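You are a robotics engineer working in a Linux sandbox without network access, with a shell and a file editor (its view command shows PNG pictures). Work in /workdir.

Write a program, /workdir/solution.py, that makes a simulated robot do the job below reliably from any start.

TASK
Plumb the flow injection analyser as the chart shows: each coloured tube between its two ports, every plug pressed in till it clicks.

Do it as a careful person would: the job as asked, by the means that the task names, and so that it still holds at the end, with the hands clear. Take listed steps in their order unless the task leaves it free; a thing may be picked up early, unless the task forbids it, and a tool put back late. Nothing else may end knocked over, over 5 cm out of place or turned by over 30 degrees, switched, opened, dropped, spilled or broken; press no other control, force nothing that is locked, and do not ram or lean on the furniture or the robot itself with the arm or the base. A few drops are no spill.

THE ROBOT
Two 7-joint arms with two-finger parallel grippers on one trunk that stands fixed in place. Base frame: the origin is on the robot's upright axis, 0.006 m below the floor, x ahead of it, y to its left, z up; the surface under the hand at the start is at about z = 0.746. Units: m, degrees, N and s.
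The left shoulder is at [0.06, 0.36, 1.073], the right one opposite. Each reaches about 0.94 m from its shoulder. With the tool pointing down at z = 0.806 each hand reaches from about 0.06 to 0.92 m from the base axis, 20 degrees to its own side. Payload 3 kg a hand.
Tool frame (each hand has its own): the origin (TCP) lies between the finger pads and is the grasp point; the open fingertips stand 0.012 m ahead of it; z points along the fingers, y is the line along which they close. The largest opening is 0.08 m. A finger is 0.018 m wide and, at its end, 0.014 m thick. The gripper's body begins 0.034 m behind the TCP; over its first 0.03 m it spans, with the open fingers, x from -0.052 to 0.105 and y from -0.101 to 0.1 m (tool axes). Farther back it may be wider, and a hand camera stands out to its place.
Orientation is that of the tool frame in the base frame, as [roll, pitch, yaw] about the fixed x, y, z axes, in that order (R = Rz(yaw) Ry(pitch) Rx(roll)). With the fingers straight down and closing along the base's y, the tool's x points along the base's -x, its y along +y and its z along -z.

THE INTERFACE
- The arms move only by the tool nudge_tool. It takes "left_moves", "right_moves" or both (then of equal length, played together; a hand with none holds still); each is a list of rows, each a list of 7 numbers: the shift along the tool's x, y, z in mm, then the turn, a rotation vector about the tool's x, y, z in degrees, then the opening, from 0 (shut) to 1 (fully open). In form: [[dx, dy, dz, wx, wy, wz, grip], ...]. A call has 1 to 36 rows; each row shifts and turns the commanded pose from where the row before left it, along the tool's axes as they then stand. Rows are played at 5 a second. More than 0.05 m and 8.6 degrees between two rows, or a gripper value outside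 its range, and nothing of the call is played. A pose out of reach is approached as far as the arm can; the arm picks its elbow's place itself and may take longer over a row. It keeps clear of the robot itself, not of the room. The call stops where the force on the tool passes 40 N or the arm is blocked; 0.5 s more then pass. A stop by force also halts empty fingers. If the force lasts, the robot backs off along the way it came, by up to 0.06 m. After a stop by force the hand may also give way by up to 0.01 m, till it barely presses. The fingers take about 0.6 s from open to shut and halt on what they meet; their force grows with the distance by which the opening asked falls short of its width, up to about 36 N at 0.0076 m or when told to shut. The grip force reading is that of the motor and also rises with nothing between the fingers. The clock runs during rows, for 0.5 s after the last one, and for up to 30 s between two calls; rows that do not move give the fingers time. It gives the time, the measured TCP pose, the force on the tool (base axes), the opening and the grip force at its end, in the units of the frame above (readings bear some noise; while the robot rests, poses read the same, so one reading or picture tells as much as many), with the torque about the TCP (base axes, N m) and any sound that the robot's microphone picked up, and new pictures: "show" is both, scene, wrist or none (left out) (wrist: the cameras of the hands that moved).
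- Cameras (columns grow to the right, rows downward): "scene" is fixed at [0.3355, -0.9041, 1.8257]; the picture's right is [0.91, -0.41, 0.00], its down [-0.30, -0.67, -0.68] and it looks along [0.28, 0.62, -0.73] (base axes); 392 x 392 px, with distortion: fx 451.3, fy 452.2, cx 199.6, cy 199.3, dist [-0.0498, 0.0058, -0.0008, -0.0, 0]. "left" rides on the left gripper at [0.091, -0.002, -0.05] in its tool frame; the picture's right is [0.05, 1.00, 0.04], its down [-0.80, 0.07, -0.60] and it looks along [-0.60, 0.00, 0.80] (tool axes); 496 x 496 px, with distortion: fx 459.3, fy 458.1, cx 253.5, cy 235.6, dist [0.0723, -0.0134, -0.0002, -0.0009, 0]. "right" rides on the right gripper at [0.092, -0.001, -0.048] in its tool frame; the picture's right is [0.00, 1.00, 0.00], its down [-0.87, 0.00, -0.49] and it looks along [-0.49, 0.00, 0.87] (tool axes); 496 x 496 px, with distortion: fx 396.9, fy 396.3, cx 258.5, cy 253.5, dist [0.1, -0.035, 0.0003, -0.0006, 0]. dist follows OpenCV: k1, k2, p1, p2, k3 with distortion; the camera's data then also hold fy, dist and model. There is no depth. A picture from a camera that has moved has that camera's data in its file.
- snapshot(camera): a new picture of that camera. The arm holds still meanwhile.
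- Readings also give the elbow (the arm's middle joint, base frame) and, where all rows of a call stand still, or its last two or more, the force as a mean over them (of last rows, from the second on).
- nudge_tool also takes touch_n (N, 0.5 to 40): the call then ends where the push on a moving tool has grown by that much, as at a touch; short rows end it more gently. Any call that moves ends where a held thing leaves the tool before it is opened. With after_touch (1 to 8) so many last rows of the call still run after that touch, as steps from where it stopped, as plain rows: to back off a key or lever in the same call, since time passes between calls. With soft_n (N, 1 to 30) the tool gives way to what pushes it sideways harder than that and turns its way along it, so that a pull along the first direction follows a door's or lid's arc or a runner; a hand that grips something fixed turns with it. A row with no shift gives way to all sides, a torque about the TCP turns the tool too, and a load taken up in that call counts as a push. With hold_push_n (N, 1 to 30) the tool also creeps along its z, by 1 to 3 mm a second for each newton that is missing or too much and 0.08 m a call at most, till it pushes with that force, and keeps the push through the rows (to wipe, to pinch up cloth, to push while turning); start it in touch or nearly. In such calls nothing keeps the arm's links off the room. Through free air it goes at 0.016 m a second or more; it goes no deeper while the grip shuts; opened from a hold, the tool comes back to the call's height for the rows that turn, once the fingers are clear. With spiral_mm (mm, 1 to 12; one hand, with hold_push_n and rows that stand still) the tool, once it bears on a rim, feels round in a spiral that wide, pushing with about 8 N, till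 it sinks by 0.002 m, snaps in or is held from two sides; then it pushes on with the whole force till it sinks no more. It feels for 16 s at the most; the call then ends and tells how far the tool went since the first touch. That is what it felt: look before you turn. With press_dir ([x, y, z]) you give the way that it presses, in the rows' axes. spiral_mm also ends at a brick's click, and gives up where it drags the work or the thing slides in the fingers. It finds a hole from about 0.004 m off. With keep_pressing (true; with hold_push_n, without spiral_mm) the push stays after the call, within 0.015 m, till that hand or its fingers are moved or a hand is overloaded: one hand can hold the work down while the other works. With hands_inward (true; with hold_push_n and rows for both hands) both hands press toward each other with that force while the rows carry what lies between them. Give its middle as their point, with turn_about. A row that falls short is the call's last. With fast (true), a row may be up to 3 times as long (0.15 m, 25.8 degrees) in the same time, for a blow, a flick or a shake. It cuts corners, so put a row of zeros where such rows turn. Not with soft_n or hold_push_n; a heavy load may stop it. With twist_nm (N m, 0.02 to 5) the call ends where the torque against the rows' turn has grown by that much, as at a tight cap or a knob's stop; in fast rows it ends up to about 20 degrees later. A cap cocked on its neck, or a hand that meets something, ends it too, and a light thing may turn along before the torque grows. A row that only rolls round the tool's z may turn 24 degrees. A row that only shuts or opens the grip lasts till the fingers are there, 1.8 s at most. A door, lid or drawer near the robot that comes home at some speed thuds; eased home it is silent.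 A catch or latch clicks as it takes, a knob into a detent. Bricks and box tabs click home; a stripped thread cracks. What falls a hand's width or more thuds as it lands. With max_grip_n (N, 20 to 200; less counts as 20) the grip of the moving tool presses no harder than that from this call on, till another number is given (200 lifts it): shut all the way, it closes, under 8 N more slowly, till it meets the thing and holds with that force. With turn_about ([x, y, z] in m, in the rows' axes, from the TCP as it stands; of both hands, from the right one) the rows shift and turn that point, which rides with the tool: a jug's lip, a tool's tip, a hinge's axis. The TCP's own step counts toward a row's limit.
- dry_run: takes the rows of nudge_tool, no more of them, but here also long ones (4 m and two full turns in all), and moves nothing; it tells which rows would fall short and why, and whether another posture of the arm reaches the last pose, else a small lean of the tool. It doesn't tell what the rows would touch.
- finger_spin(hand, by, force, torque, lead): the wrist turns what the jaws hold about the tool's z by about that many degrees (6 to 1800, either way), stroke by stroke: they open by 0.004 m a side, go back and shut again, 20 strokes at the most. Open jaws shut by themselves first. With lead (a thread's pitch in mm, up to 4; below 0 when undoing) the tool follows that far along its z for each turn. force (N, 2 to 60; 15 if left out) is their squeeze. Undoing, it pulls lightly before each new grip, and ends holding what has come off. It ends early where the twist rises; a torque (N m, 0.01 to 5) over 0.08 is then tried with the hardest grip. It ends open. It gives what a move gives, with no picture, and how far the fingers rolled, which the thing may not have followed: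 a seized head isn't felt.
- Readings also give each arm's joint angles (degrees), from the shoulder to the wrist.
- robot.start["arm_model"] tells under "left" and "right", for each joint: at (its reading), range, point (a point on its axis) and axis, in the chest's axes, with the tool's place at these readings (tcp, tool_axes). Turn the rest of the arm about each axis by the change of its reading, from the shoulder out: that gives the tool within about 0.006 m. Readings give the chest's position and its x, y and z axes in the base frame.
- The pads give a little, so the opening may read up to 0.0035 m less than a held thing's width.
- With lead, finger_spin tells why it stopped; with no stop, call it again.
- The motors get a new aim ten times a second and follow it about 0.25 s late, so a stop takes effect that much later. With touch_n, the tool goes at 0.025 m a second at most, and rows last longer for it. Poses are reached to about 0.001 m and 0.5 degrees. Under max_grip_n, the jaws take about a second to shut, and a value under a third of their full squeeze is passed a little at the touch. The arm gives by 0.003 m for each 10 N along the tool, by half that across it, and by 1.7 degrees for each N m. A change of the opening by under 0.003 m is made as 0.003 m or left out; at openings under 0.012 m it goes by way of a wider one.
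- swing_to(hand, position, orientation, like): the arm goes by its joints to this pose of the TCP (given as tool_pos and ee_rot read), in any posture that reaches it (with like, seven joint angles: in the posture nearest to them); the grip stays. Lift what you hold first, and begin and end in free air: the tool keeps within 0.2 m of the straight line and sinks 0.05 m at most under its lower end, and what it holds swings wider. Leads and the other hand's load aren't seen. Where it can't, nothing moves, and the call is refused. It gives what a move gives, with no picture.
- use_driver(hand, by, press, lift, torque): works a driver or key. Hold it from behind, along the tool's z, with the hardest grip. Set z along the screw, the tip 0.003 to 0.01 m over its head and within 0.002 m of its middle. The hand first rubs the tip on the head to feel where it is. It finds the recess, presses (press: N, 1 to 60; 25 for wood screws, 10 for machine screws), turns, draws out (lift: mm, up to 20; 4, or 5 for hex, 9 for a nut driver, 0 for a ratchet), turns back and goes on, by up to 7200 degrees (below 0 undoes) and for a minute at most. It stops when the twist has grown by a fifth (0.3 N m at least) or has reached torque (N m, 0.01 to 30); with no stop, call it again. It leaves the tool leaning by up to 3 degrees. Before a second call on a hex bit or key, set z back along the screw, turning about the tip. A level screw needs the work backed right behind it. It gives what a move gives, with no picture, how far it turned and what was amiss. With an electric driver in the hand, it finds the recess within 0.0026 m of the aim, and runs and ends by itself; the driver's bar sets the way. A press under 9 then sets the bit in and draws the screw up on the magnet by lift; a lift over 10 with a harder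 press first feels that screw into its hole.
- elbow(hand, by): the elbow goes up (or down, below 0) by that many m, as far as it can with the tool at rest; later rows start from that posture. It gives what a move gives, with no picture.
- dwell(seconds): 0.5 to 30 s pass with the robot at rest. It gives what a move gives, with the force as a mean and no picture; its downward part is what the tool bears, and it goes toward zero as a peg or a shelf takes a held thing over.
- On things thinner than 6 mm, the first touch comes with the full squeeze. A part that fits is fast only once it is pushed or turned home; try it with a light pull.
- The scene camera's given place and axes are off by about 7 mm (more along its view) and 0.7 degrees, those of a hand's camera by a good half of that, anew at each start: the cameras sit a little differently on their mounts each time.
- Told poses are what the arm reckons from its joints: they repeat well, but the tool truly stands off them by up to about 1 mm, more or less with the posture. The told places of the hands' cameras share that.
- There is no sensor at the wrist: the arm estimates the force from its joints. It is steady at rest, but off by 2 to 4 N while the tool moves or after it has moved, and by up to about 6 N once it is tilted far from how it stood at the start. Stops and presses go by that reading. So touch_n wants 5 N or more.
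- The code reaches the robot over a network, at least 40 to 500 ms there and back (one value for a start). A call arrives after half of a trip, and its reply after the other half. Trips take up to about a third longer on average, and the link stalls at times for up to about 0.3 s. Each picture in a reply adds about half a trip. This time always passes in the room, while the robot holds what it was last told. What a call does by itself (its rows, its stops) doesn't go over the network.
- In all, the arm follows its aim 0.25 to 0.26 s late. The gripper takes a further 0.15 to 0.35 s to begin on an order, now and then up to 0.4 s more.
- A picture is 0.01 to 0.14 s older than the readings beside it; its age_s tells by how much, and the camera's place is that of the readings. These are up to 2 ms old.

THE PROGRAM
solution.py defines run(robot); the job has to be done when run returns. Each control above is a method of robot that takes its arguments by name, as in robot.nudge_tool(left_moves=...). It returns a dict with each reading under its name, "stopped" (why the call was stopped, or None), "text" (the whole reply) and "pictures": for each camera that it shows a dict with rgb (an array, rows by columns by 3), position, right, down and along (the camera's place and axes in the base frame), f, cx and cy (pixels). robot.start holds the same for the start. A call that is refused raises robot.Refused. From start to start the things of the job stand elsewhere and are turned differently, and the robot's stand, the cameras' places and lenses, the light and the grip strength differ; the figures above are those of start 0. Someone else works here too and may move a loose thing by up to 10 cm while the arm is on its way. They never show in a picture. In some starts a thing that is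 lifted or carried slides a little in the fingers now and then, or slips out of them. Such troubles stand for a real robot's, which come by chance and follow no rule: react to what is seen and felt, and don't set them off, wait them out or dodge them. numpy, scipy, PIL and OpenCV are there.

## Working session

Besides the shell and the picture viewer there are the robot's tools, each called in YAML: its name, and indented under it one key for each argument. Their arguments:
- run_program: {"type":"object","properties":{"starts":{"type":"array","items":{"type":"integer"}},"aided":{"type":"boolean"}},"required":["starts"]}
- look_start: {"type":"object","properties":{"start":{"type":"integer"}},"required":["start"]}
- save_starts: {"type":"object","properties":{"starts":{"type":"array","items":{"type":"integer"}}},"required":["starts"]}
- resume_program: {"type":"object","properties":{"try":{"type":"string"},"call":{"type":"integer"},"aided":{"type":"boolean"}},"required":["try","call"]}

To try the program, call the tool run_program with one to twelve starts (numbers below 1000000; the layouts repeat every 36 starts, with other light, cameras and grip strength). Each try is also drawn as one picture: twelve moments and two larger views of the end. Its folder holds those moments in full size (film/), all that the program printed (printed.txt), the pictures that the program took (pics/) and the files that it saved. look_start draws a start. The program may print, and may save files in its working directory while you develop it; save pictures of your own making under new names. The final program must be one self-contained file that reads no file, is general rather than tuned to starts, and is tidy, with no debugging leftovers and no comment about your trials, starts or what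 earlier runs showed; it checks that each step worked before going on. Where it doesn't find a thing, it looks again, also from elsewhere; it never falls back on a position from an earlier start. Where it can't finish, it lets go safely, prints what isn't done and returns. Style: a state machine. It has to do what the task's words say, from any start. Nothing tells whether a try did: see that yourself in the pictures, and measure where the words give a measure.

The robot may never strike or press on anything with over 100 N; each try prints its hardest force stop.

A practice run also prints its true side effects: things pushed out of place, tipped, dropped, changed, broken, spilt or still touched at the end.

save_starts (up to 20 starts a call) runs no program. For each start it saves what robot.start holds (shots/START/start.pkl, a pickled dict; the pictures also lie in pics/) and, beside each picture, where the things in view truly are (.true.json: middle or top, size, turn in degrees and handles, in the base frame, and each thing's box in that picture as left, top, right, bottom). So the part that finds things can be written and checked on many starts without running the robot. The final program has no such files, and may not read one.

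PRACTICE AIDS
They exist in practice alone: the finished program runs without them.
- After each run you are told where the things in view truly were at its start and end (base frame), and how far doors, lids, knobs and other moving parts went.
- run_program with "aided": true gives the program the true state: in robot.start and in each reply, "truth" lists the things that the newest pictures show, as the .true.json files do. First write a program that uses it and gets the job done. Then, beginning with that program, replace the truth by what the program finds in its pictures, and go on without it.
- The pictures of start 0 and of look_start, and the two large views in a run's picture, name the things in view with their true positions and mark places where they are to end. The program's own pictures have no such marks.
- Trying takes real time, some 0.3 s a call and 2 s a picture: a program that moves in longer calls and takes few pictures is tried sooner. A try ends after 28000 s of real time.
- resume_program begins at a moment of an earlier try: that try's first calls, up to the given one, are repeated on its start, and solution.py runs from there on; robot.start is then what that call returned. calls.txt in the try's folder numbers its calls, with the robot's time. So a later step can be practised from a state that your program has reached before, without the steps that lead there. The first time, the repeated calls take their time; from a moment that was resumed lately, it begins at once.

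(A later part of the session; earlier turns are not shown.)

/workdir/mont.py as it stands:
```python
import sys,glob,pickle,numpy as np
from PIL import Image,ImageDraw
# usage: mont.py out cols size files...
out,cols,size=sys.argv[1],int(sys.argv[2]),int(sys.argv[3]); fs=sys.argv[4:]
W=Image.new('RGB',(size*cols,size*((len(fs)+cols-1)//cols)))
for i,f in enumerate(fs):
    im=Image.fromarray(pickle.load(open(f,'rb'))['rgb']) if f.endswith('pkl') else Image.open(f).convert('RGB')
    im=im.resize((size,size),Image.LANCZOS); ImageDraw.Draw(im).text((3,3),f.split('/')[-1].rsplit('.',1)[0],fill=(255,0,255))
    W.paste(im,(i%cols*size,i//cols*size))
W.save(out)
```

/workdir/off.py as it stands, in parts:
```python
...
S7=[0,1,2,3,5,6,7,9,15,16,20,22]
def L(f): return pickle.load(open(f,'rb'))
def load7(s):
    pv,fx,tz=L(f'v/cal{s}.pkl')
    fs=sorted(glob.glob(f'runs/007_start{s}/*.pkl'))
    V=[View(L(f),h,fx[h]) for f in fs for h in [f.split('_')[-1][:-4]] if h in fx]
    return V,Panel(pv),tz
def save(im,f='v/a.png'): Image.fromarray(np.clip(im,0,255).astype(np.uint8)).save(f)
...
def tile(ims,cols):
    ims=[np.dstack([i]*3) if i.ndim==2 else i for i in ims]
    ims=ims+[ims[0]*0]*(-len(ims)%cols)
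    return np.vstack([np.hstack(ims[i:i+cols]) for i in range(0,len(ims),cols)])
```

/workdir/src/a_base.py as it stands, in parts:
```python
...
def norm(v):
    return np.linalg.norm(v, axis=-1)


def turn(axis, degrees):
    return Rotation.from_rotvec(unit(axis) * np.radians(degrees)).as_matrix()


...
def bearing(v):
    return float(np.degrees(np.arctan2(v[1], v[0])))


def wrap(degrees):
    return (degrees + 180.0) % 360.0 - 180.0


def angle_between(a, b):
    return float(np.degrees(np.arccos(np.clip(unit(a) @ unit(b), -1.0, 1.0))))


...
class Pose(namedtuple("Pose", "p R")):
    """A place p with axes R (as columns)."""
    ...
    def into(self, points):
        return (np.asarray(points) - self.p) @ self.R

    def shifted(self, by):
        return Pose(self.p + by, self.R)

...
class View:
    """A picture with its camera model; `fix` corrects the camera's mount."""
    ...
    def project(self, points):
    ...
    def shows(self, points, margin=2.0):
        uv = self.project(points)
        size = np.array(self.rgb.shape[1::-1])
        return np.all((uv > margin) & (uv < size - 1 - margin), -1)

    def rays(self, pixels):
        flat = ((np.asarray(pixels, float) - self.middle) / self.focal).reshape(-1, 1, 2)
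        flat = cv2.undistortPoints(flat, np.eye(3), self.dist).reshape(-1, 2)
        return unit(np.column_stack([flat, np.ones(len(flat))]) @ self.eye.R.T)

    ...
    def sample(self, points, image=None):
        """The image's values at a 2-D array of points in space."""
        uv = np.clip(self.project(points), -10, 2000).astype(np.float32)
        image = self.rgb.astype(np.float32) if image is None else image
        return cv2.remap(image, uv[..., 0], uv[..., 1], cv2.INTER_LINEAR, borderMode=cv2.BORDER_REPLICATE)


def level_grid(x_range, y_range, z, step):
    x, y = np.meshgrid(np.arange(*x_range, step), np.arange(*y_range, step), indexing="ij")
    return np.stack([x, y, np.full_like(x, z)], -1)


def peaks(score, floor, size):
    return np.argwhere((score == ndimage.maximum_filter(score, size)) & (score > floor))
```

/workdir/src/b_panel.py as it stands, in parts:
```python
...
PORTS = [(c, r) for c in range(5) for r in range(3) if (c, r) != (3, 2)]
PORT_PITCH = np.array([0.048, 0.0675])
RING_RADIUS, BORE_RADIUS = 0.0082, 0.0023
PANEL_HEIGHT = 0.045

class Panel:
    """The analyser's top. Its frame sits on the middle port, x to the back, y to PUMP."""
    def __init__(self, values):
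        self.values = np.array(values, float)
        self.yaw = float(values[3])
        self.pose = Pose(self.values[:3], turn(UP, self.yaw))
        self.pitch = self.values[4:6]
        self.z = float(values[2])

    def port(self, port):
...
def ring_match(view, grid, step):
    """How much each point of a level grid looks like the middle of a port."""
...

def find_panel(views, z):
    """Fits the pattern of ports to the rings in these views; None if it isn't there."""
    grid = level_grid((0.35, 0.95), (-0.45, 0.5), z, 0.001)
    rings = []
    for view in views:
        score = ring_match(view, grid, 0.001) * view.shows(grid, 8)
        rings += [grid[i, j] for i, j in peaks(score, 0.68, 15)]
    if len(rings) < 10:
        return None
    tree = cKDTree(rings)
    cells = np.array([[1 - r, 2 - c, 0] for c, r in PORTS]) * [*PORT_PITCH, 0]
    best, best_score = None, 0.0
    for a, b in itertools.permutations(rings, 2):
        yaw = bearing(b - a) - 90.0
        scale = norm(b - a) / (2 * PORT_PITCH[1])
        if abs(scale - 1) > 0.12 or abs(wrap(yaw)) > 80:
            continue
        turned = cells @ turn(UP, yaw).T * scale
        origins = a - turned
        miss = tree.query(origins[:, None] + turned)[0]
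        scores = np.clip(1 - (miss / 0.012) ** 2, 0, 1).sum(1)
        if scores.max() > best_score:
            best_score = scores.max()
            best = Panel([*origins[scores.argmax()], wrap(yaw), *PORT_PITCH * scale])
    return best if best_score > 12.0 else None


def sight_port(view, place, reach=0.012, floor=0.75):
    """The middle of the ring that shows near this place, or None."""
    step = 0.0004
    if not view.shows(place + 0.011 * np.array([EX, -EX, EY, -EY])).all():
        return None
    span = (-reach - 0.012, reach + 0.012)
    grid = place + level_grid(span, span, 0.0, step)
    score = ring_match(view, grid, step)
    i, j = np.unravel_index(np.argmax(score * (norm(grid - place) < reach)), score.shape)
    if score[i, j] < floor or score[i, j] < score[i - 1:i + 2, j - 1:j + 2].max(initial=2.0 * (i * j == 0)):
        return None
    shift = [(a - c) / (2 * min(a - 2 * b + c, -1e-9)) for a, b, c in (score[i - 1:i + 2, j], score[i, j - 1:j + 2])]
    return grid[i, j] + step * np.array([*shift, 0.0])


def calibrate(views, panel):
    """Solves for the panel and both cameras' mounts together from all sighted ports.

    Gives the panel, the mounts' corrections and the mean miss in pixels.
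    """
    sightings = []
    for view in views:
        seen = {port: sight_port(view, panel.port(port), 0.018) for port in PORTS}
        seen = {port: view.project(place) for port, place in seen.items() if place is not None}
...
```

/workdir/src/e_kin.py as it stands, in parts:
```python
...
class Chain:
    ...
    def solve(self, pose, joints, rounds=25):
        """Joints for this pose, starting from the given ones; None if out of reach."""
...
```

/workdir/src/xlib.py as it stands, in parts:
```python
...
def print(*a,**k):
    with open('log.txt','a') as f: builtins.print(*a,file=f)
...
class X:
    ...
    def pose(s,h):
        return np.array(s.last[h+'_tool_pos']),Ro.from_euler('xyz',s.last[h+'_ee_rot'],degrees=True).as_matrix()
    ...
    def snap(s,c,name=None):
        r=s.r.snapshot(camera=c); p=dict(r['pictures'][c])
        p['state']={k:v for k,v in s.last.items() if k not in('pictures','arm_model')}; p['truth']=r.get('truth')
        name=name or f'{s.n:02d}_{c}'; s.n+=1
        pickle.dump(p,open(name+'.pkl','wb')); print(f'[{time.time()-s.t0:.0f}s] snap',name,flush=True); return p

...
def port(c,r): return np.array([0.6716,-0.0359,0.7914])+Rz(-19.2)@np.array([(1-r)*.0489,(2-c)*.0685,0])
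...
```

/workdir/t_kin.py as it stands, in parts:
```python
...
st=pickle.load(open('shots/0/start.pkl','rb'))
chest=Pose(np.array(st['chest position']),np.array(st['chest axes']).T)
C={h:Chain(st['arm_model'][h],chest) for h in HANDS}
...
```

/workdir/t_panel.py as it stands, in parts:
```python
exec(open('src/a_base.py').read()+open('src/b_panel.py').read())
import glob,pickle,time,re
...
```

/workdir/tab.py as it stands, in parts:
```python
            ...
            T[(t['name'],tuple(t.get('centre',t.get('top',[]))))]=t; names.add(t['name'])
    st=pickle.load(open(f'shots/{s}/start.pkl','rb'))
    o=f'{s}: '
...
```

View /workdir/v/m.png

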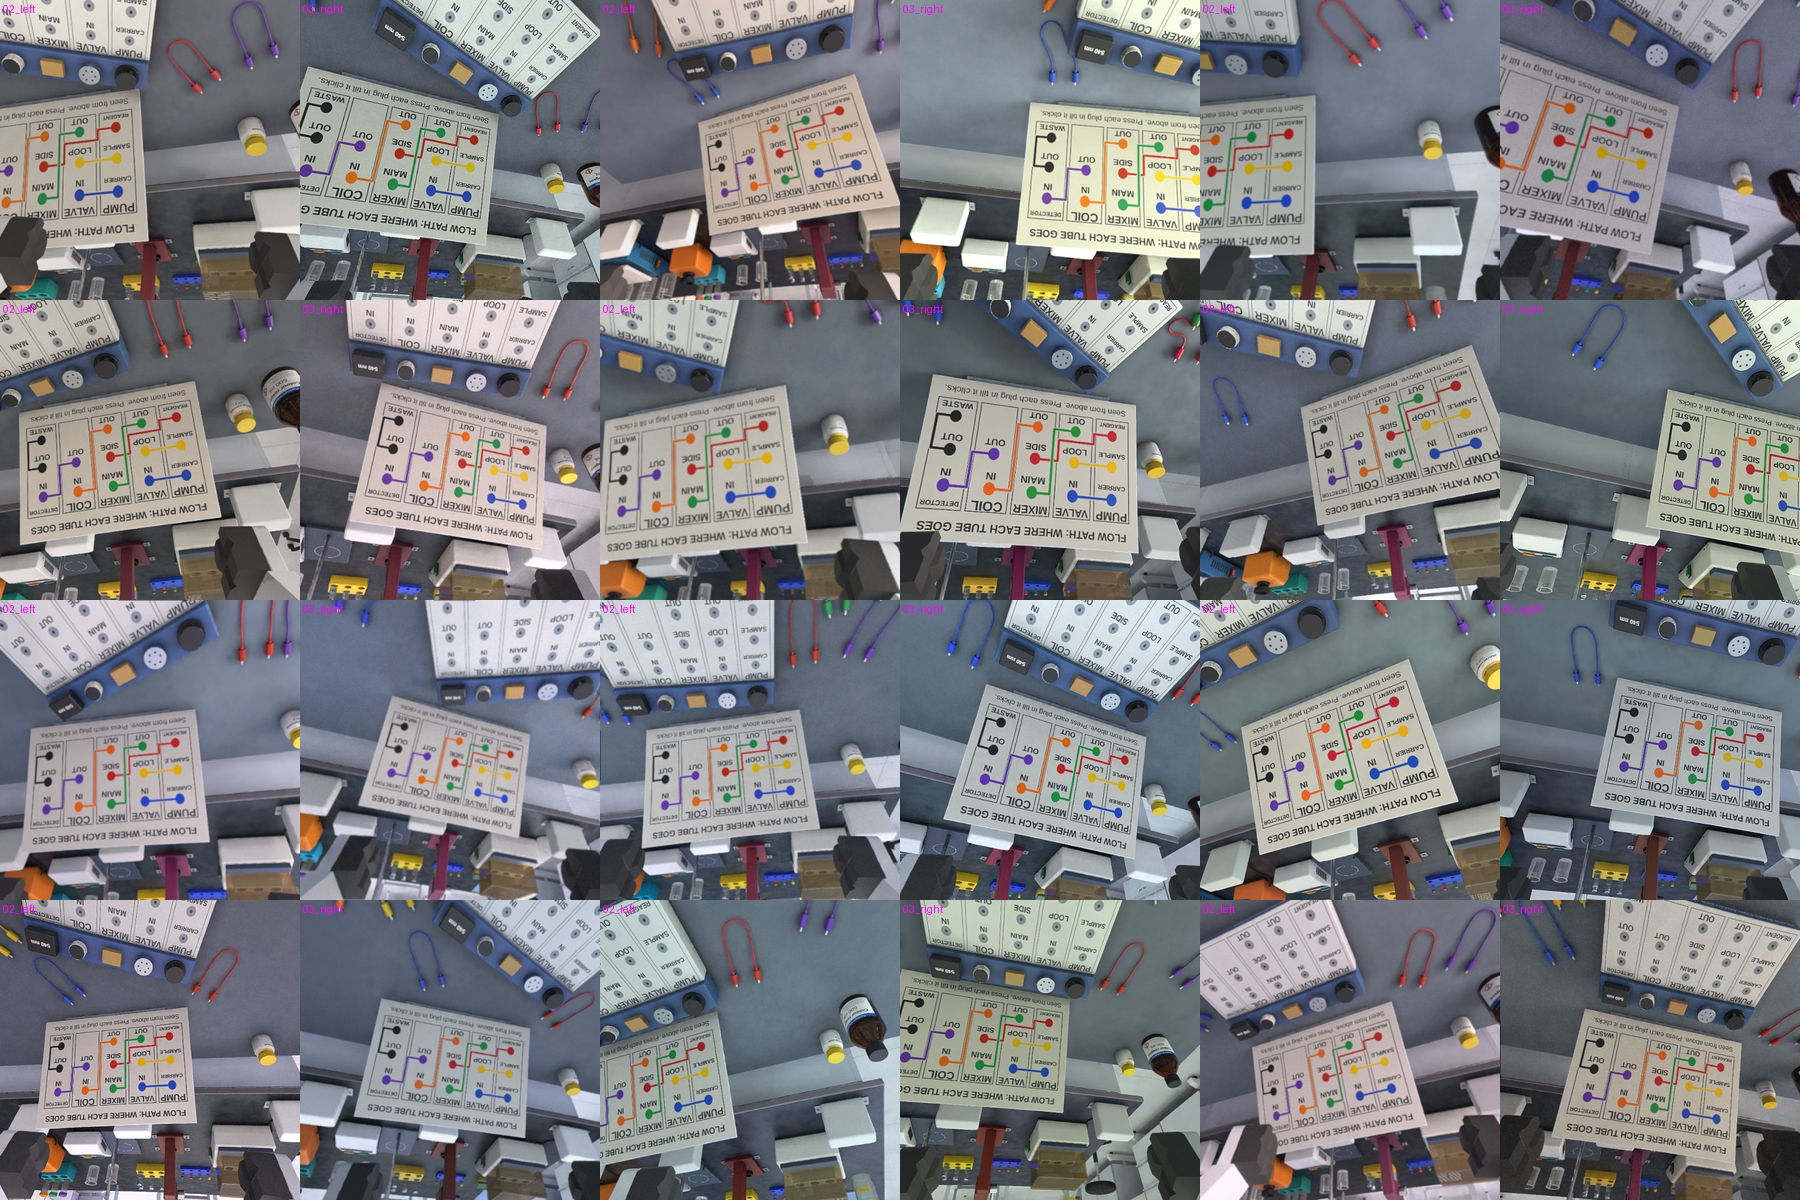

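```bash
cd /workdir; python - <<'E'
from off import *
def tri(vs,uvs):
    A=np.zeros((3,3));b=np.zeros(3)
    for v,uv in zip(vs,uvs):
        d=v.rays(uv)[0];M=np.eye(3)-np.outer(d,d);A+=M;b+=M@v.eye.p
    return np.linalg.solve(A,b)
# corners in montage coordinates: bottom-right(-y), bottom-left(+y), top-left, top-right ; dots (4,2),(0,2),(0,0),(4,0)
D={3:((0,300),[(20,413),(195,381),(221,514),(20,544),(41,441),(176,418),(185,474),(43,497)],(300,300),[(382,385),(546,419),(541,548),(346,515),(397,419),(526,451),(520,503),(387,479)]),
15:((1200,600),[(1241,724),(1409,660),(1465,800),(1257,856),(1264,750),(1394,702),(1412,762),(1273,805)],(1500,600),[(1618,677),(1782,702),(1779,836),(1591,815),(1634,712),(1762,737),(1758,792),(1624,768)]),
16:((0,900),[(44,1022),(188,1007),(197,1127),(37,1131),(60,1046),(170,1038),(172,1085),(58,1093)],(300,900),[(382,999),(529,1020),(524,1138),(353,1117),(396,1029),(510,1051),(506,1098),(385,1079)])}
for s,(o1,a,o2,b) in D.items():
    V,p,tz=load7(s)
    P=np.array([tri(V[2:4],[(np.array(u)-o1)*496/300,(np.array(w)-o2)*496/300]) for u,w in zip(a,b)])
    P[:,2]-=tz
    print(s,p.pitch/[.05,.07]);print(P)
    up=(P[2]+P[3]-P[0]-P[1])/2;print('w',norm(P[1]-P[0]),'h',norm(up),'lean',angle_between(up,UP),'col',norm(P[5]-P[4])/4,'row',norm(P[6]-P[5])/2,norm(P[7]-P[4])/2,'mid',P[4:].mean(0))
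E
```

```text
3 [0.9333 0.9337]
[[ 0.8963 -0.1877  0.01  ]
 [ 0.9023  0.209  -0.0058]
 [ 1.0443  0.2056  0.2505]
 [ 1.0445 -0.2008  0.2447]
 [ 0.9343 -0.1441  0.0691]
 [ 0.936   0.1553  0.077 ]
 [ 1.0034  0.1531  0.1743]
 [ 0.992  -0.1411  0.1818]]
w 0.3971020140651119 h 0.2852363465495483 lean 30.627391335434805 col 0.07489976319664574 row 0.05920317593829819 0.06333970428849942 mid [0.9664 0.0058 0.1255]
15 [0.9209 0.9212]
[[ 0.8784 -0.1458  0.0065]
 [ 0.8587  0.2474 -0.0057]
 [ 1.0167  0.2658  0.2466]
 [ 1.0102 -0.1341  0.2729]
 [ 0.9117 -0.0956  0.077 ]
 [ 0.8945  0.199   0.0806]
 [ 0.9582  0.2001  0.1857]
 [ 0.972  -0.092   0.185 ]]
w 0.39391227182190375 h 0.29746340736929416 lean 29.328331063237925 col 0.0737644778852268 row 0.06144259816250279 0.06187180211705644 mid [0.9341 0.0529 0.1321]
16 [0.9425 0.9417]
[[ 0.9069 -0.2283  0.0221]
 [ 0.9304  0.1698 -0.0152]
 [ 1.0773  0.1645  0.2602]
 [ 1.0722 -0.2403  0.2554]
 [ 0.9521 -0.1846  0.0751]
 [ 0.9698  0.1175  0.0701]
 [ 1.0319  0.1142  0.1772]
 [ 1.0248 -0.1892  0.177 ]]
w 0.4005344658349892 h 0.29856107313132946 lean 31.57185358411311 col 0.07567820395637029 row 0.06195452689236414 0.06265139107960563 mid [ 0.9947 -0.0355  0.1248]
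```

```bash
cd /workdir; python - <<'E'
from off import *
rows=[]
for s in S7:
    V,p,tz=load7(s)
    g=p.pose.out(level_grid((-.07,.07),(-.16,.16),0,0.003))
    out=[]
    W={}
    for v in V:
        m=v.shows(g)
        if m.sum()>300:
            w=np.percentile(v.sample(g)[m],60,axis=0); W.setdefault(v.hand,[]).append(w)
    for v in V[:2]:
        w=np.median(W[v.hand],0)
        G=level_grid((.35,.93),(-.6,.6),tz+.004,0.001)
        loc=p.pose.into(G)
        m=v.shows(G)&((np.abs(loc[...,1])>.2))
        im=v.sample(G)/w
        tb=np.median(im[m],0)
        hsv=cv2.cvtColor(im.astype(np.float32),cv2.COLOR_RGB2HSV)
        H=np.histogram2d(hsv[m][:,1],(hsv[m][:,0]+40)%360,bins=(50,180),range=((0,1),(0,360)))[0]
        rows.append(cv2.resize(np.pad(np.log1p(H)*50,1,constant_values=255),None,fx=4,fy=2,interpolation=0))
        print(s,v.hand,w.round(),[int(x.mean()) for x in W[v.hand]],'table',tb.round(2),'dark',np.percentile(im[m].mean(-1),[.05,.3]).round(2))
save(tile(rows,2))
E
```

```text
0 left [218. 213. 205.] [203, 219, 212, 218, 208] table [0.46 0.48 0.54] dark [0.16 0.2 ]
0 right [213. 224. 217.] [206, 216, 224, 232, 217] table [0.39 0.41 0.47] dark [0.2  0.26]
1 left [212. 197. 188.] [189, 202, 198, 200, 190] table [0.6  0.65 0.75] dark [0.11 0.22]
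1 right [226. 233. 210.] [222, 242, 220, 204, 245] table [0.54 0.58 0.67] dark [0.21 0.33]
2 left [172. 179. 179.] [196, 171, 176, 182, 173] table [0.7  0.72 0.82] dark [0.27 0.37]
2 right [185. 183. 193.] [189, 174, 203, 186, 183] table [0.56 0.58 0.66] dark [0.21 0.23]
3 left [202. 196. 186.] [215, 187, 204, 194, 189] table [0.56 0.59 0.64] dark [0.13 0.24]
3 right [220. 208. 210.] [212, 224, 211, 214, 209] table [0.43 0.45 0.5 ] dark [0.31 0.34]
5 left [210. 212. 208.] [210, 199, 221, 209, 197] table [0.51 0.55 0.6 ] dark [0.2  0.23]
5 right [199. 203. 197.] [199, 215, 185, 198, 205] table [0.42 0.46 0.51] dark [0.2 0.2]
6 left [222. 223. 219.] [222, 221, 222, 219, 218] table [0.47 0.5  0.58] dark [0.09 0.15]
6 right [211. 221. 203.] [211, 232, 200, 213, 190] table [0.39 0.43 0.5 ] dark [0.27 0.31]
7 left [208. 203. 213.] [204, 207, 210, 200, 227] table [0.58 0.64 0.71] dark [0.1  0.22]
7 right [216. 215. 226.] [219, 226, 220, 210, 213] table [0.45 0.5  0.57] dark [0.33 0.36]
9 left [197. 201. 207.] [201, 212, 196, 203, 193] table [0.46 0.51 0.57] dark [0.21 0.25]
9 right [204. 217. 222.] [214, 223, 225, 206, 198] table [0.45 0.5  0.55] dark [0.3  0.36]
15 left [206. 209. 201.] [212, 205, 202, 209, 194] table [0.61 0.68 0.71] dark [0.22 0.3 ]
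15 right [188. 199. 205.] [195, 197, 197, 199, 200] table [0.5  0.55 0.58] dark [0.33 0.39]
16 left [208. 200. 205.] [226, 201, 220, 196, 204] table [0.56 0.59 0.67] dark [0.17 0.28]
16 right [196. 206. 219.] [227, 204, 203, 212, 207] table [0.48 0.51 0.57] dark [0.38 0.42]
20 left [191. 207. 205.] [222, 198, 224, 200, 199] table [0.61 0.64 0.73] dark [0.27 0.35]
20 right [189. 201. 184.] [202, 196, 173, 180, 191] table [0.46 0.49 0.56] dark [0.21 0.3 ]
22 left [202. 192. 198.] [201, 197, 196, 189, 216] table [0.59 0.63 0.68] dark [0.22 0.24]
22 right [190. 187. 179.] [194, 184, 172, 185, 200] table [0.48 0.52 0.56] dark [0.22 0.24]
```

View /workdir/v/a.png

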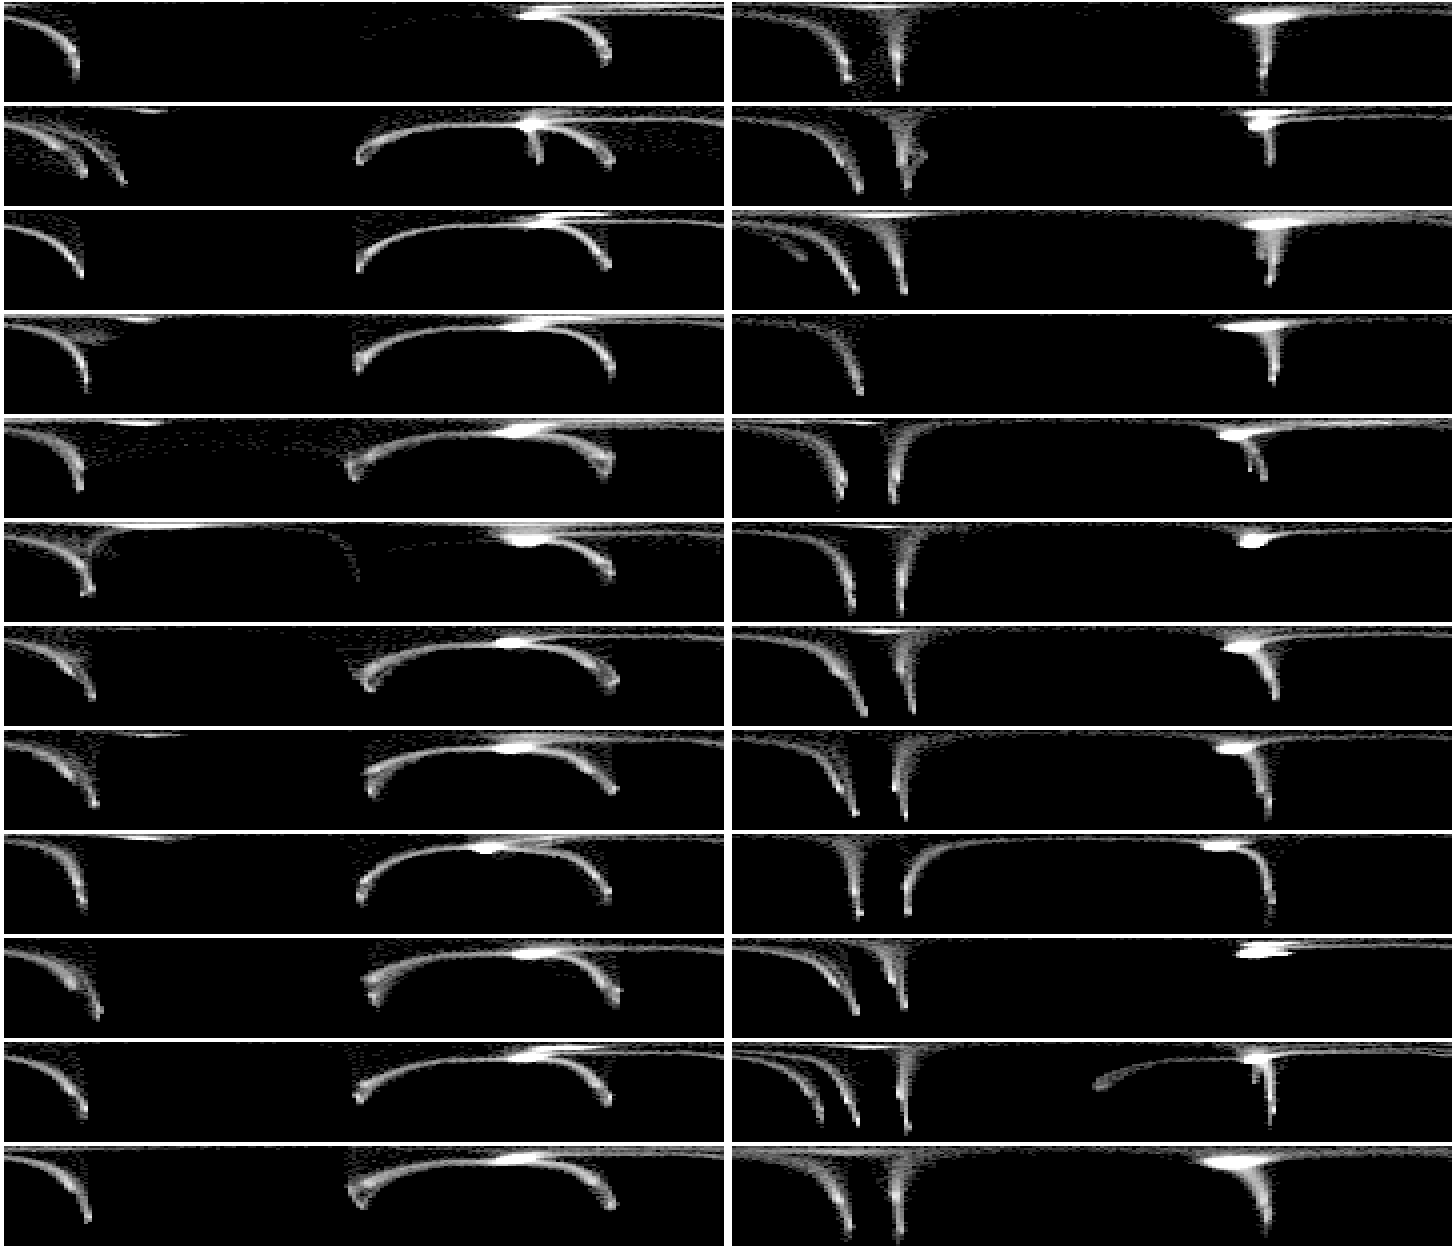

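```bash
cd /workdir; python - <<'E'
from off import *
out={}
for s in range(24):
    st=L(f'shots/{s}/start.pkl')
    if s in S7: p=Panel(L(f'v/cal{s}.pkl')[0])
    else:
        V=[View(st['pictures'][h],h,np.zeros(6)) for h in HANDS+('scene',)]
        p=find_panel(V,0.785)
        if p is None: print(s,None);continue
    out[s]=p.values
    sh={h:np.array(st['arm_model'][h]['point'][0])+st['chest position'] for h in HANDS}
    r={h:np.array([norm((p.port(q)-sh[h])[:2]) for q in PORTS]) for h in HANDS}
    CH={'b':((0,0),(1,0)),'y':((0,1),(1,1)),'r':((0,2),(2,1)),'g':((1,2),(2,0)),'o':((2,2),(3,0)),'p':((3,1),(4,0)),'k':((4,1),(4,2))}
    print(s,p.values[:4].round(2),' '.join(f"{c}:{max(r['left'][PORTS.index(q)] for q in v):.2f}/{max(r['right'][PORTS.index(q)] for q in v):.2f}" for c,v in CH.items()))
pickle.dump(out,open('v/panels.pkl','wb'))
E
python mont.py v/m.png 6 300 $(for s in 4 8 10 11 12 13 14 17 18 19 21 23; do ls shots/$s/pics/*scene.png; done)
```

```text
0 [  0.67  -0.04   0.79 -19.2 ] b:0.76/0.83 y:0.72/0.80 r:0.73/0.77 g:0.78/0.73 o:0.79/0.68 p:0.82/0.64 k:0.77/0.60
1 [ 0.63  0.12  0.78 -0.31] b:0.64/0.88 y:0.60/0.84 r:0.62/0.81 g:0.66/0.79 o:0.69/0.75 p:0.72/0.71 k:0.68/0.67
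2 [  0.63  -0.11   0.79 -15.48] b:0.76/0.75 y:0.72/0.72 r:0.74/0.68 g:0.78/0.66 o:0.81/0.62 p:0.84/0.59 k:0.80/0.55
3 [ 0.71 -0.09  0.78  6.55] b:0.78/0.79 y:0.75/0.74 r:0.79/0.70 g:0.82/0.74 o:0.87/0.73 p:0.91/0.72 k:0.88/0.67
4 None
5 [  0.67  -0.08   0.78 -25.28] b:0.79/0.80 y:0.74/0.78 r:0.75/0.75 g:0.80/0.70 o:0.81/0.66 p:0.83/0.62 k:0.78/0.58
6 [  0.61   0.04   0.78 -27.99] b:0.69/0.82 y:0.64/0.80 r:0.63/0.78 g:0.68/0.72 o:0.69/0.65 p:0.70/0.61 k:0.66/0.56
7 [ 0.67  0.01  0.79 18.94] b:0.69/0.80 y:0.65/0.76 r:0.70/0.72 g:0.74/0.76 o:0.79/0.75 p:0.84/0.75 k:0.81/0.70
8 [ 0.72  0.03  0.78 -0.86] b:0.76/0.89 y:0.71/0.85 r:0.74/0.81 g:0.78/0.81 o:0.81/0.78 p:0.85/0.75 k:0.81/0.71
9 [ 0.69 -0.    0.79 -9.  ] b:0.75/0.85 y:0.71/0.81 r:0.73/0.78 g:0.77/0.76 o:0.80/0.73 p:0.83/0.69 k:0.79/0.65
10 [ 0.72 -0.    0.78 10.49] b:0.76/0.85 y:0.72/0.81 r:0.76/0.76 g:0.80/0.80 o:0.84/0.78 p:0.88/0.77 k:0.85/0.72
11 [ 0.65 -0.1   0.78 32.47] b:0.71/0.69 y:0.69/0.64 r:0.75/0.65 g:0.77/0.69 o:0.83/0.70 p:0.89/0.72 k:0.87/0.68
12 [0.72 0.01 0.78 2.17] b:0.76/0.87 y:0.72/0.83 r:0.75/0.79 g:0.79/0.80 o:0.82/0.77 p:0.86/0.75 k:0.82/0.71
13 None
14 [ 0.6  -0.08  0.78 11.39] b:0.68/0.70 y:0.64/0.66 r:0.70/0.61 g:0.73/0.65 o:0.78/0.64 p:0.83/0.63 k:0.81/0.58
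15 [ 0.62 -0.02  0.78  2.65] b:0.68/0.76 y:0.64/0.72 r:0.67/0.69 g:0.71/0.69 o:0.75/0.67 p:0.79/0.64 k:0.76/0.60
16 [  0.65   0.08   0.77 -23.8 ] b:0.70/0.87 y:0.66/0.85 r:0.65/0.83 g:0.70/0.77 o:0.70/0.71 p:0.71/0.67 k:0.67/0.62
17 None
18 None
19 [ 0.57 -0.05  0.78 -3.55] b:0.66/0.71 y:0.62/0.68 r:0.65/0.65 g:0.69/0.63 o:0.73/0.60 p:0.77/0.58 k:0.74/0.53
20 [ 0.71 -0.13  0.79  0.57] b:0.82/0.79 y:0.78/0.75 r:0.82/0.70 g:0.86/0.74 o:0.90/0.72 p:0.94/0.71 k:0.91/0.66
21 None
22 [ 0.75 -0.02  0.78  3.7 ] b:0.80/0.87 y:0.76/0.83 r:0.79/0.79 g:0.83/0.82 o:0.87/0.79 p:0.91/0.78 k:0.87/0.73
23 None
```

View /workdir/v/m.png

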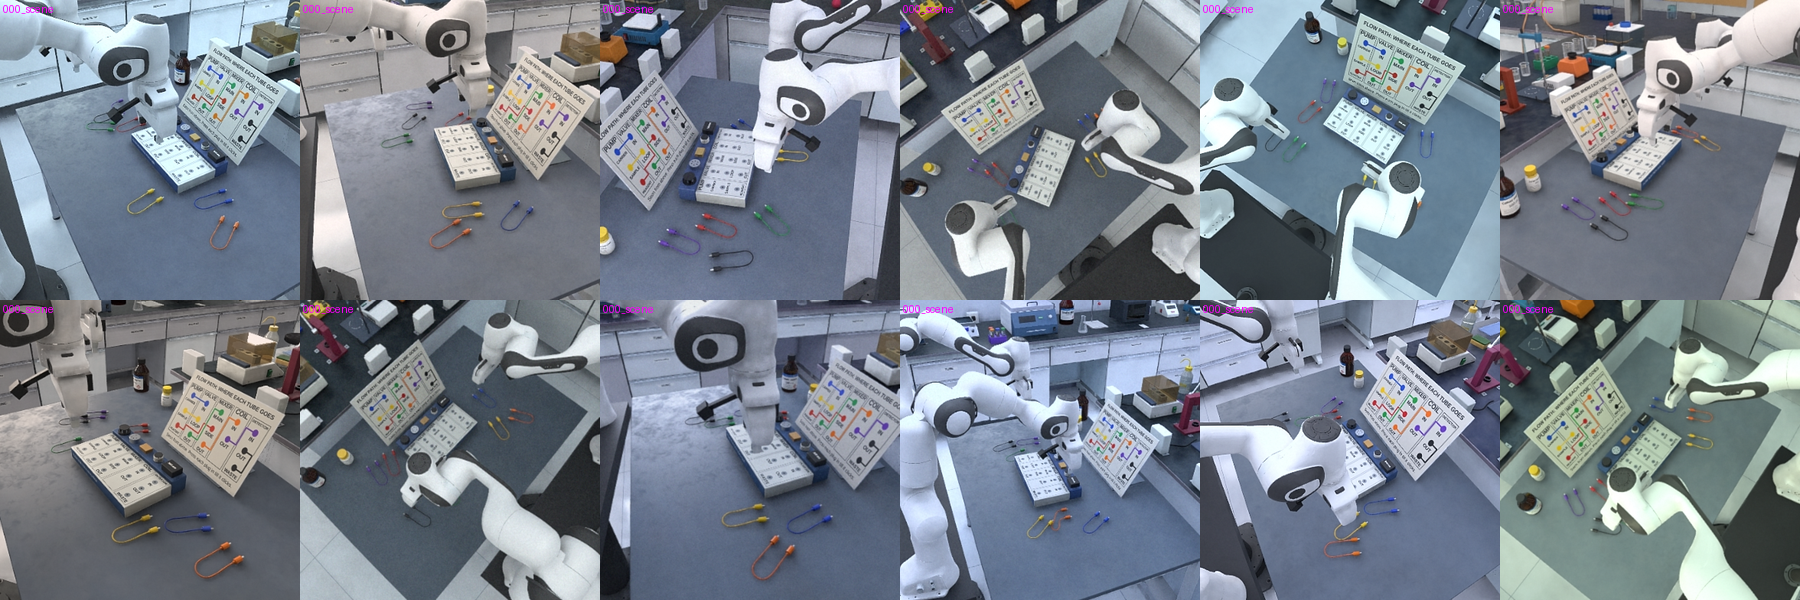

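```bash
cd /workdir; python - <<'E'
import re
s=open('src/b_panel.py').read()
a=s.index('def find_panel'); b=s.index('def sight_port')
s=s[:a]+'''def fit_pattern(marks, pitch, slack):
    """Lays the pattern of ports over these marks in a level plane; None if it doesn't fit."""
    if len(marks) < len(PORTS) - 1:
        return None
    tree = cKDTree(marks)
    cells = np.array([[1 - r, 2 - c, 0] for c, r in PORTS]) * [*pitch, 0]
    best, best_score = None, len(PORTS) - 2.0
    for a, b in itertools.permutations(marks, 2):
        yaw = wrap(bearing(b - a) - 90.0)
        scale = norm(b - a) / (3 * pitch[1])
        if not 0.8 < scale < 1.12 or abs(yaw) > 80:
            continue
        turned = cells @ turn(UP, yaw).T * scale
        origins = a - turned
        scores = np.clip(1 - (tree.query(origins[:, None] + turned)[0] / slack) ** 2, 0, 1).sum(1)
        if scores.max() > best_score:
            best, best_score = Panel([*origins[scores.argmax()], yaw, *pitch * scale]), scores.max()
    return best


def find_panel(views, z):
    """The analyser's top, from the rings that show at about this height; or None."""
    grid = level_grid((0.35, 0.95), (-0.45, 0.5), z, 0.001)
    rings = []
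    for view in views:
        score = ring_match(view, grid, 0.001) * view.shows(grid, 8)
        rings += [grid[i, j] for i, j in peaks(score, 0.68, 15)]
    return fit_pattern(rings, PORT_PITCH, 0.012)


'''+s[b:]
s=s.replace('PORT_PITCH = np.array([0.048, 0.0675])','PORT_PITCH = np.array([0.05, 0.07])').replace('PANEL_HEIGHT = 0.045','PANEL_HEIGHT = 0.046')
s=s.replace('''        self.z = float(values[2])
''','''        self.scale = float(self.pitch[1] / PORT_PITCH[1])
        self.z = float(values[2])
        self.table = self.z - PANEL_HEIGHT * self.scale
''')
s=s.replace('''def calibrate(''','''def anchor(view, panel, ports):
    """Shifts a view so that those of these ports that it shows lie where they belong."""
    seen = [(panel.port(port), sight_port(view, panel.port(port), 0.004, 0.85)) for port in ports]
    shifts = [place - sighted for place, sighted in seen if sighted is not None]
    if shifts:
        view.eye = view.eye.shifted(shifts[0])
    return shifts[0] if shifts else None


def calibrate(''')
open('src/b_panel.py','w').write(s)
E
cat > src/c_colour.py <<'E'
# ---------------------------------------------------------------- colours and the chart

# Hue, how far the hue may stray, and saturation, under white light.
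TINTS = {
    "red": (1, 12, 0.7),
    "orange": (21, 12, 0.78),
    "yellow": (45, 13, 0.8),
    "green": (139, 40, 0.6),
    "blue": (228, 20, 0.68),
    "purple": (263, 22, 0.58),
}
COLOURS = (*TINTS, "black")


def chroma(rgb):
    """Colour without brightness, as a complex number: mixes of two colours lie on a line."""
    return rgb @ np.exp(2j * np.pi * np.arange(3) / 3) / (rgb.sum(-1) + 0.03)


class Palette:
    """How one camera shows the tubes' colours; learnt from the panel and the table."""

    def __init__(self, views, panel):
        top = panel.pose.out(level_grid((-0.07, 0.07), (-0.15, 0.15), 0.0, 0.003))
        table = level_grid((0.3, 0.85), (-0.55, 0.55), panel.table, 0.01)
        white, ground = (np.concatenate([view.sample(grid)[view.shows(grid)] for view in views])
                         for grid in (top, table))
        self.white = np.percentile(white, 60, axis=0)
        self.ground = chroma(np.median(ground[ground.mean(1) < 0.75 * self.white.mean()], 0) / self.white)

    def likeness(self, rgb, colour, level):
        """0 to 1 for each pixel; black is judged against the brightness `level`."""
        rgb = np.asarray(rgb, np.float32)
        away = chroma(rgb / self.white) - self.ground
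        if colour == "black":
            dark = np.clip((0.88 - rgb.mean(-1) / level) / 0.35, 0, 1)
            return (dark * np.clip((0.16 - np.abs(away)) / 0.05, 0, 1)).astype(np.float32)
        hue, stray, saturation = TINTS[colour]
        pure = cv2.cvtColor(np.float32([[[hue, saturation, 0.7]]]), cv2.COLOR_HSV2RGB)[0, 0]
        share = away / (chroma(pure) - self.ground)
        same_hue = 1 / (1 + (np.degrees(np.angle(share)) / stray) ** 6)
        return (np.clip((np.abs(share) - 0.15) / 0.5, 0, 1) * same_hue).astype(np.float32)


CHART_PITCH = np.array([0.066, 0.08])
CHART_HALF = np.array([0.16, 0.217, 0.004])
CHART_SLOPE = 60.0


def chart_pose(middle, yaw):
    """The chart's frame: like the panel's, but raised by the chart's slope."""
    return Pose(np.array(middle, float), turn(UP, yaw) @ turn(EY, -CHART_SLOPE))


def read_chart(view, palette, panel):
    """Gives each colour's two ports and the chart's pose, or None if this view won't do."""
    step = 0.002
    plane = chart_pose([0.97, 0.0, panel.table + 0.135 * panel.scale], 0.0)
    grid = level_grid((-0.2, 0.2), (-0.45, 0.45), 0.0, step)
    shade = view.sample(plane.out(grid)).min(-1)
    disc = np.tanh((np.hypot(*np.mgrid[-9:10, -9:10]) * step - 0.0115) / step).astype(np.float32)
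    score = cv2.matchTemplate(np.pad(shade, 9, mode="edge"), disc, cv2.TM_CCOEFF_NORMED)
    dots = np.array([grid[i, j] for i, j in peaks(score * view.shows(plane.out(grid), 5), 0.6, 15)])
    pattern = fit_pattern(dots, CHART_PITCH, 0.03)
    if pattern is None:
        return None
    miss, index = cKDTree(dots).query([pattern.port(port) for port in PORTS])
    dots = plane.out(dots[index])
    around = level_grid((-0.003, 0.004), (-0.003, 0.004), 0.0, 0.003).reshape(-1, 3) @ plane.R.T
    inks = view.sample(dots[:, None] + around).mean(1) / palette.white
    hue, saturation, value = cv2.cvtColor(np.float32([inks]), cv2.COLOR_RGB2HSV)[0].T
    unlike = [np.abs(wrap(hue - tint[0])) + 90 * (saturation * value < 0.15) for tint in TINTS.values()]
    unlike = np.repeat([*unlike, 200 * saturation * value], 2, axis=0)
    slots, chosen = linear_sum_assignment(unlike)
    if miss.max() > 0.025 or unlike[slots, chosen].max() > 25:
        return None
    links = {colour: (PORTS[chosen[2 * i]], PORTS[chosen[2 * i + 1]]) for i, colour in enumerate(COLOURS)}
    printed = Panel([0, 0, 0, 0, *CHART_PITCH * panel.scale])
    printed = np.array([printed.port(port) for port in PORTS])
    x = least_squares(lambda x: (view.project(chart_pose(x[:3], x[3]).out(printed)) - view.project(dots)).ravel(),
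                      [*plane.p, 0.0]).x
    return links, chart_pose(x[:3], x[3])


E
python - <<'E'
from off import *
for s in S7:
    V,p,tz=load7(s)
    pal={h:Palette([v for v in V if v.hand==h],p) for h in HANDS}
    print(s,'panel',find_panel(V[:4],0.785) is not None,round(p.table-tz,4))
    for v in V[2:4]:
        t=time.time();r=read_chart(v,pal[v.hand],p)
        print('   ',r and (''.join(f'{c[0]}'+''.join(f'{a}{b}' for a,b in sorted(q))+' ' for c,q in r[0].items()),r[1].p-[0,0,tz],round(bearing(r[1].R[:,1])-90,1)),round(time.time()-t,2))
E
```

```text
0 panel True 0.0002
    None 0.02
    ('r0221 o2230 y0111 g1220 b0010 p3140 b4142 ', array([ 0.9371, -0.1615,  0.1629]), -0.3) 0.02
1 panel True 0.0
    ('r0221 o2230 y0111 g1220 b0010 p3140 b4142 ', array([0.9534, 0.1262, 0.1399]), 8.9) 0.03
    None 0.02
2 panel True 0.0008
    None 0.02
    None 0.02
3 panel True 0.0004
    ('r0221 o2230 y0111 g1220 b0010 p3140 b4142 ', array([0.9672, 0.0059, 0.125 ]), -0.9) 0.03
    ('r0221 o2230 y0111 g1220 b0010 p3140 b4142 ', array([0.9678, 0.008 , 0.1253]), -1.2) 0.02
5 panel True -0.0011
    ('r0221 o2230 y0111 g1220 b0010 p3140 b4142 ', array([ 0.9381, -0.0396,  0.1841]), 5.2) 0.03
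    ('r0221 o2230 y0111 g1220 b0010 p3140 b4142 ', array([ 0.9386, -0.0769,  0.185 ]), 5.0) 0.02
6 panel True 0.0008
    ('r0221 o2230 y0111 g1220 b0010 p3140 b4142 ', array([0.9257, 0.1706, 0.1234]), 6.6) 0.03
    None 0.02
7 panel True 0.0001
    ('r0221 o2230 y0111 g1220 b0010 p3140 b4142 ', array([ 0.9911, -0.0372,  0.1112]), -1.3) 0.02
    ('r0221 o2230 y0111 g1220 b0010 p3140 b4142 ', array([ 0.9931, -0.0265,  0.1102]), -1.5) 0.03
9 panel True 0.0005
    ('r0221 o2230 y0111 g1220 b0010 p3140 b4142 ', array([ 0.9624, -0.0048,  0.1337]), -3.9) 0.03
    ('r0221 o2230 y0111 g1220 b0010 p3140 b4142 ', array([ 0.964 , -0.0068,  0.1326]), -3.9) 0.02
15 panel True 0.002
    ('r0221 o2230 y0111 g1220 b0010 p3140 b4142 ', array([0.9376, 0.0525, 0.1283]), 3.0) 0.02
    ('r0221 o2230 y0111 g1220 b0010 p3140 b4142 ', array([0.9377, 0.0526, 0.1288]), 2.7) 0.02
16 panel True -0.0006
    ('r0221 o2230 y0111 g1220 b0010 p3140 b4142 ', array([ 0.9904, -0.0346,  0.1275]), -1.2) 0.03
    ('r0221 o2230 y0111 g1220 b0010 p3140 b4142 ', array([ 0.9918, -0.0344,  0.127 ]), -1.6) 0.03
20 panel True 0.001
    None 0.02
    ('r0221 o2230 y0111 g1220 b0010 p3140 b4142 ', array([ 0.972 , -0.1835,  0.1085]), -0.7) 0.02
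22 panel True -0.0016
    ('r0221 o2230 y0111 g1220 b0010 p3140 b4142 ', array([1.0259, 0.0075, 0.149 ]), 3.0) 0.03
    ('r0221 o2230 y0111 g1220 b0010 p3140 b4142 ', array([ 1.0255, -0.0052,  0.1493]), 3.1) 0.03
```

```bash
cd /workdir; python - <<'E'
s=open('src/c_colour.py').read()
a=s.index('    printed = Panel([0')
s=s[:a]+'''    pattern = Panel([0, 0, 0, 0, *CHART_PITCH])
    printed = np.array([pattern.port(port) for port in PORTS])

    def standing(x):
        return chart_pose([x[0], x[1], panel.table + CHART_MIDDLE * x[3]], x[2])

    x = least_squares(lambda x: (view.project(standing(x).out(printed * x[3])) - view.project(dots)).ravel(),
                      [*plane.p[:2], 0.0, 1.0]).x
    return links, standing(x), CHART_HALF * x[3]


'''
s=s.replace('CHART_SLOPE = 60.0','CHART_SLOPE, CHART_MIDDLE = 60.0, 0.137').replace('0.135 * panel.scale','CHART_MIDDLE').replace("and the chart's pose, or None if","and the chart's pose and half size; None if")
open('src/c_colour.py','w').write(s)
E
python - <<'E'
from off import *
pv,fx,tz=L('v/cal0.pkl')
ims=[]
for f,box in [('008_start0/00_right',(200,300,330,430)),('008_start0/08_right',(0,110,130,240)),('008_start0/10_left',(120,40,250,170)),('008_start0/11_left',(185,320,315,450)),('008_start0/01_left',(190,190,320,320)),('008_start0/04_left',(185,320,315,450))]:
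    im=L(f'runs/{f}.pkl')['rgb'][box[1]:box[3],box[0]:box[2]]
    ims.append(cv2.resize(im,None,fx=4,fy=4,interpolation=cv2.INTER_CUBIC))
save(tile(ims,3))
import json
for s in (0,3,15,5):
    t=json.load(open(glob.glob(f'shots/{s}/pics/*scene.true.json')[0]))
    t=t if isinstance(t,list) else t['things']
    print(s,[o for o in t if 'luer' in o['name']][0])
E
```

```text
0 {'name': 'blue luer plug', 'centre': [0.749, -0.358, 0.753], 'size': [0.014, 0.014, 0.036], 'yaw': -92.0, 'tilt': 90, 'foot_top_z': [0.746, 0.759], 'box': [247, 287, 260, 295]}
3 {'name': 'blue luer plug', 'centre': [0.719, -0.338, 0.741], 'size': [0.013, 0.013, 0.035], 'yaw': -105.0, 'tilt': 90, 'foot_top_z': [0.735, 0.748]}
15 {'name': 'blue luer plug', 'centre': [0.902, -0.19, 0.738], 'size': [0.013, 0.013, 0.034], 'yaw': -80.0, 'tilt': 90, 'foot_top_z': [0.731, 0.744], 'box': [287, 202, 295, 209]}
5 {'name': 'blue luer plug', 'centre': [0.807, -0.286, 0.744], 'size': [0.013, 0.013, 0.034], 'yaw': -91.0, 'tilt': 90, 'foot_top_z': [0.737, 0.75], 'box': [269, 236, 278, 243]}
```

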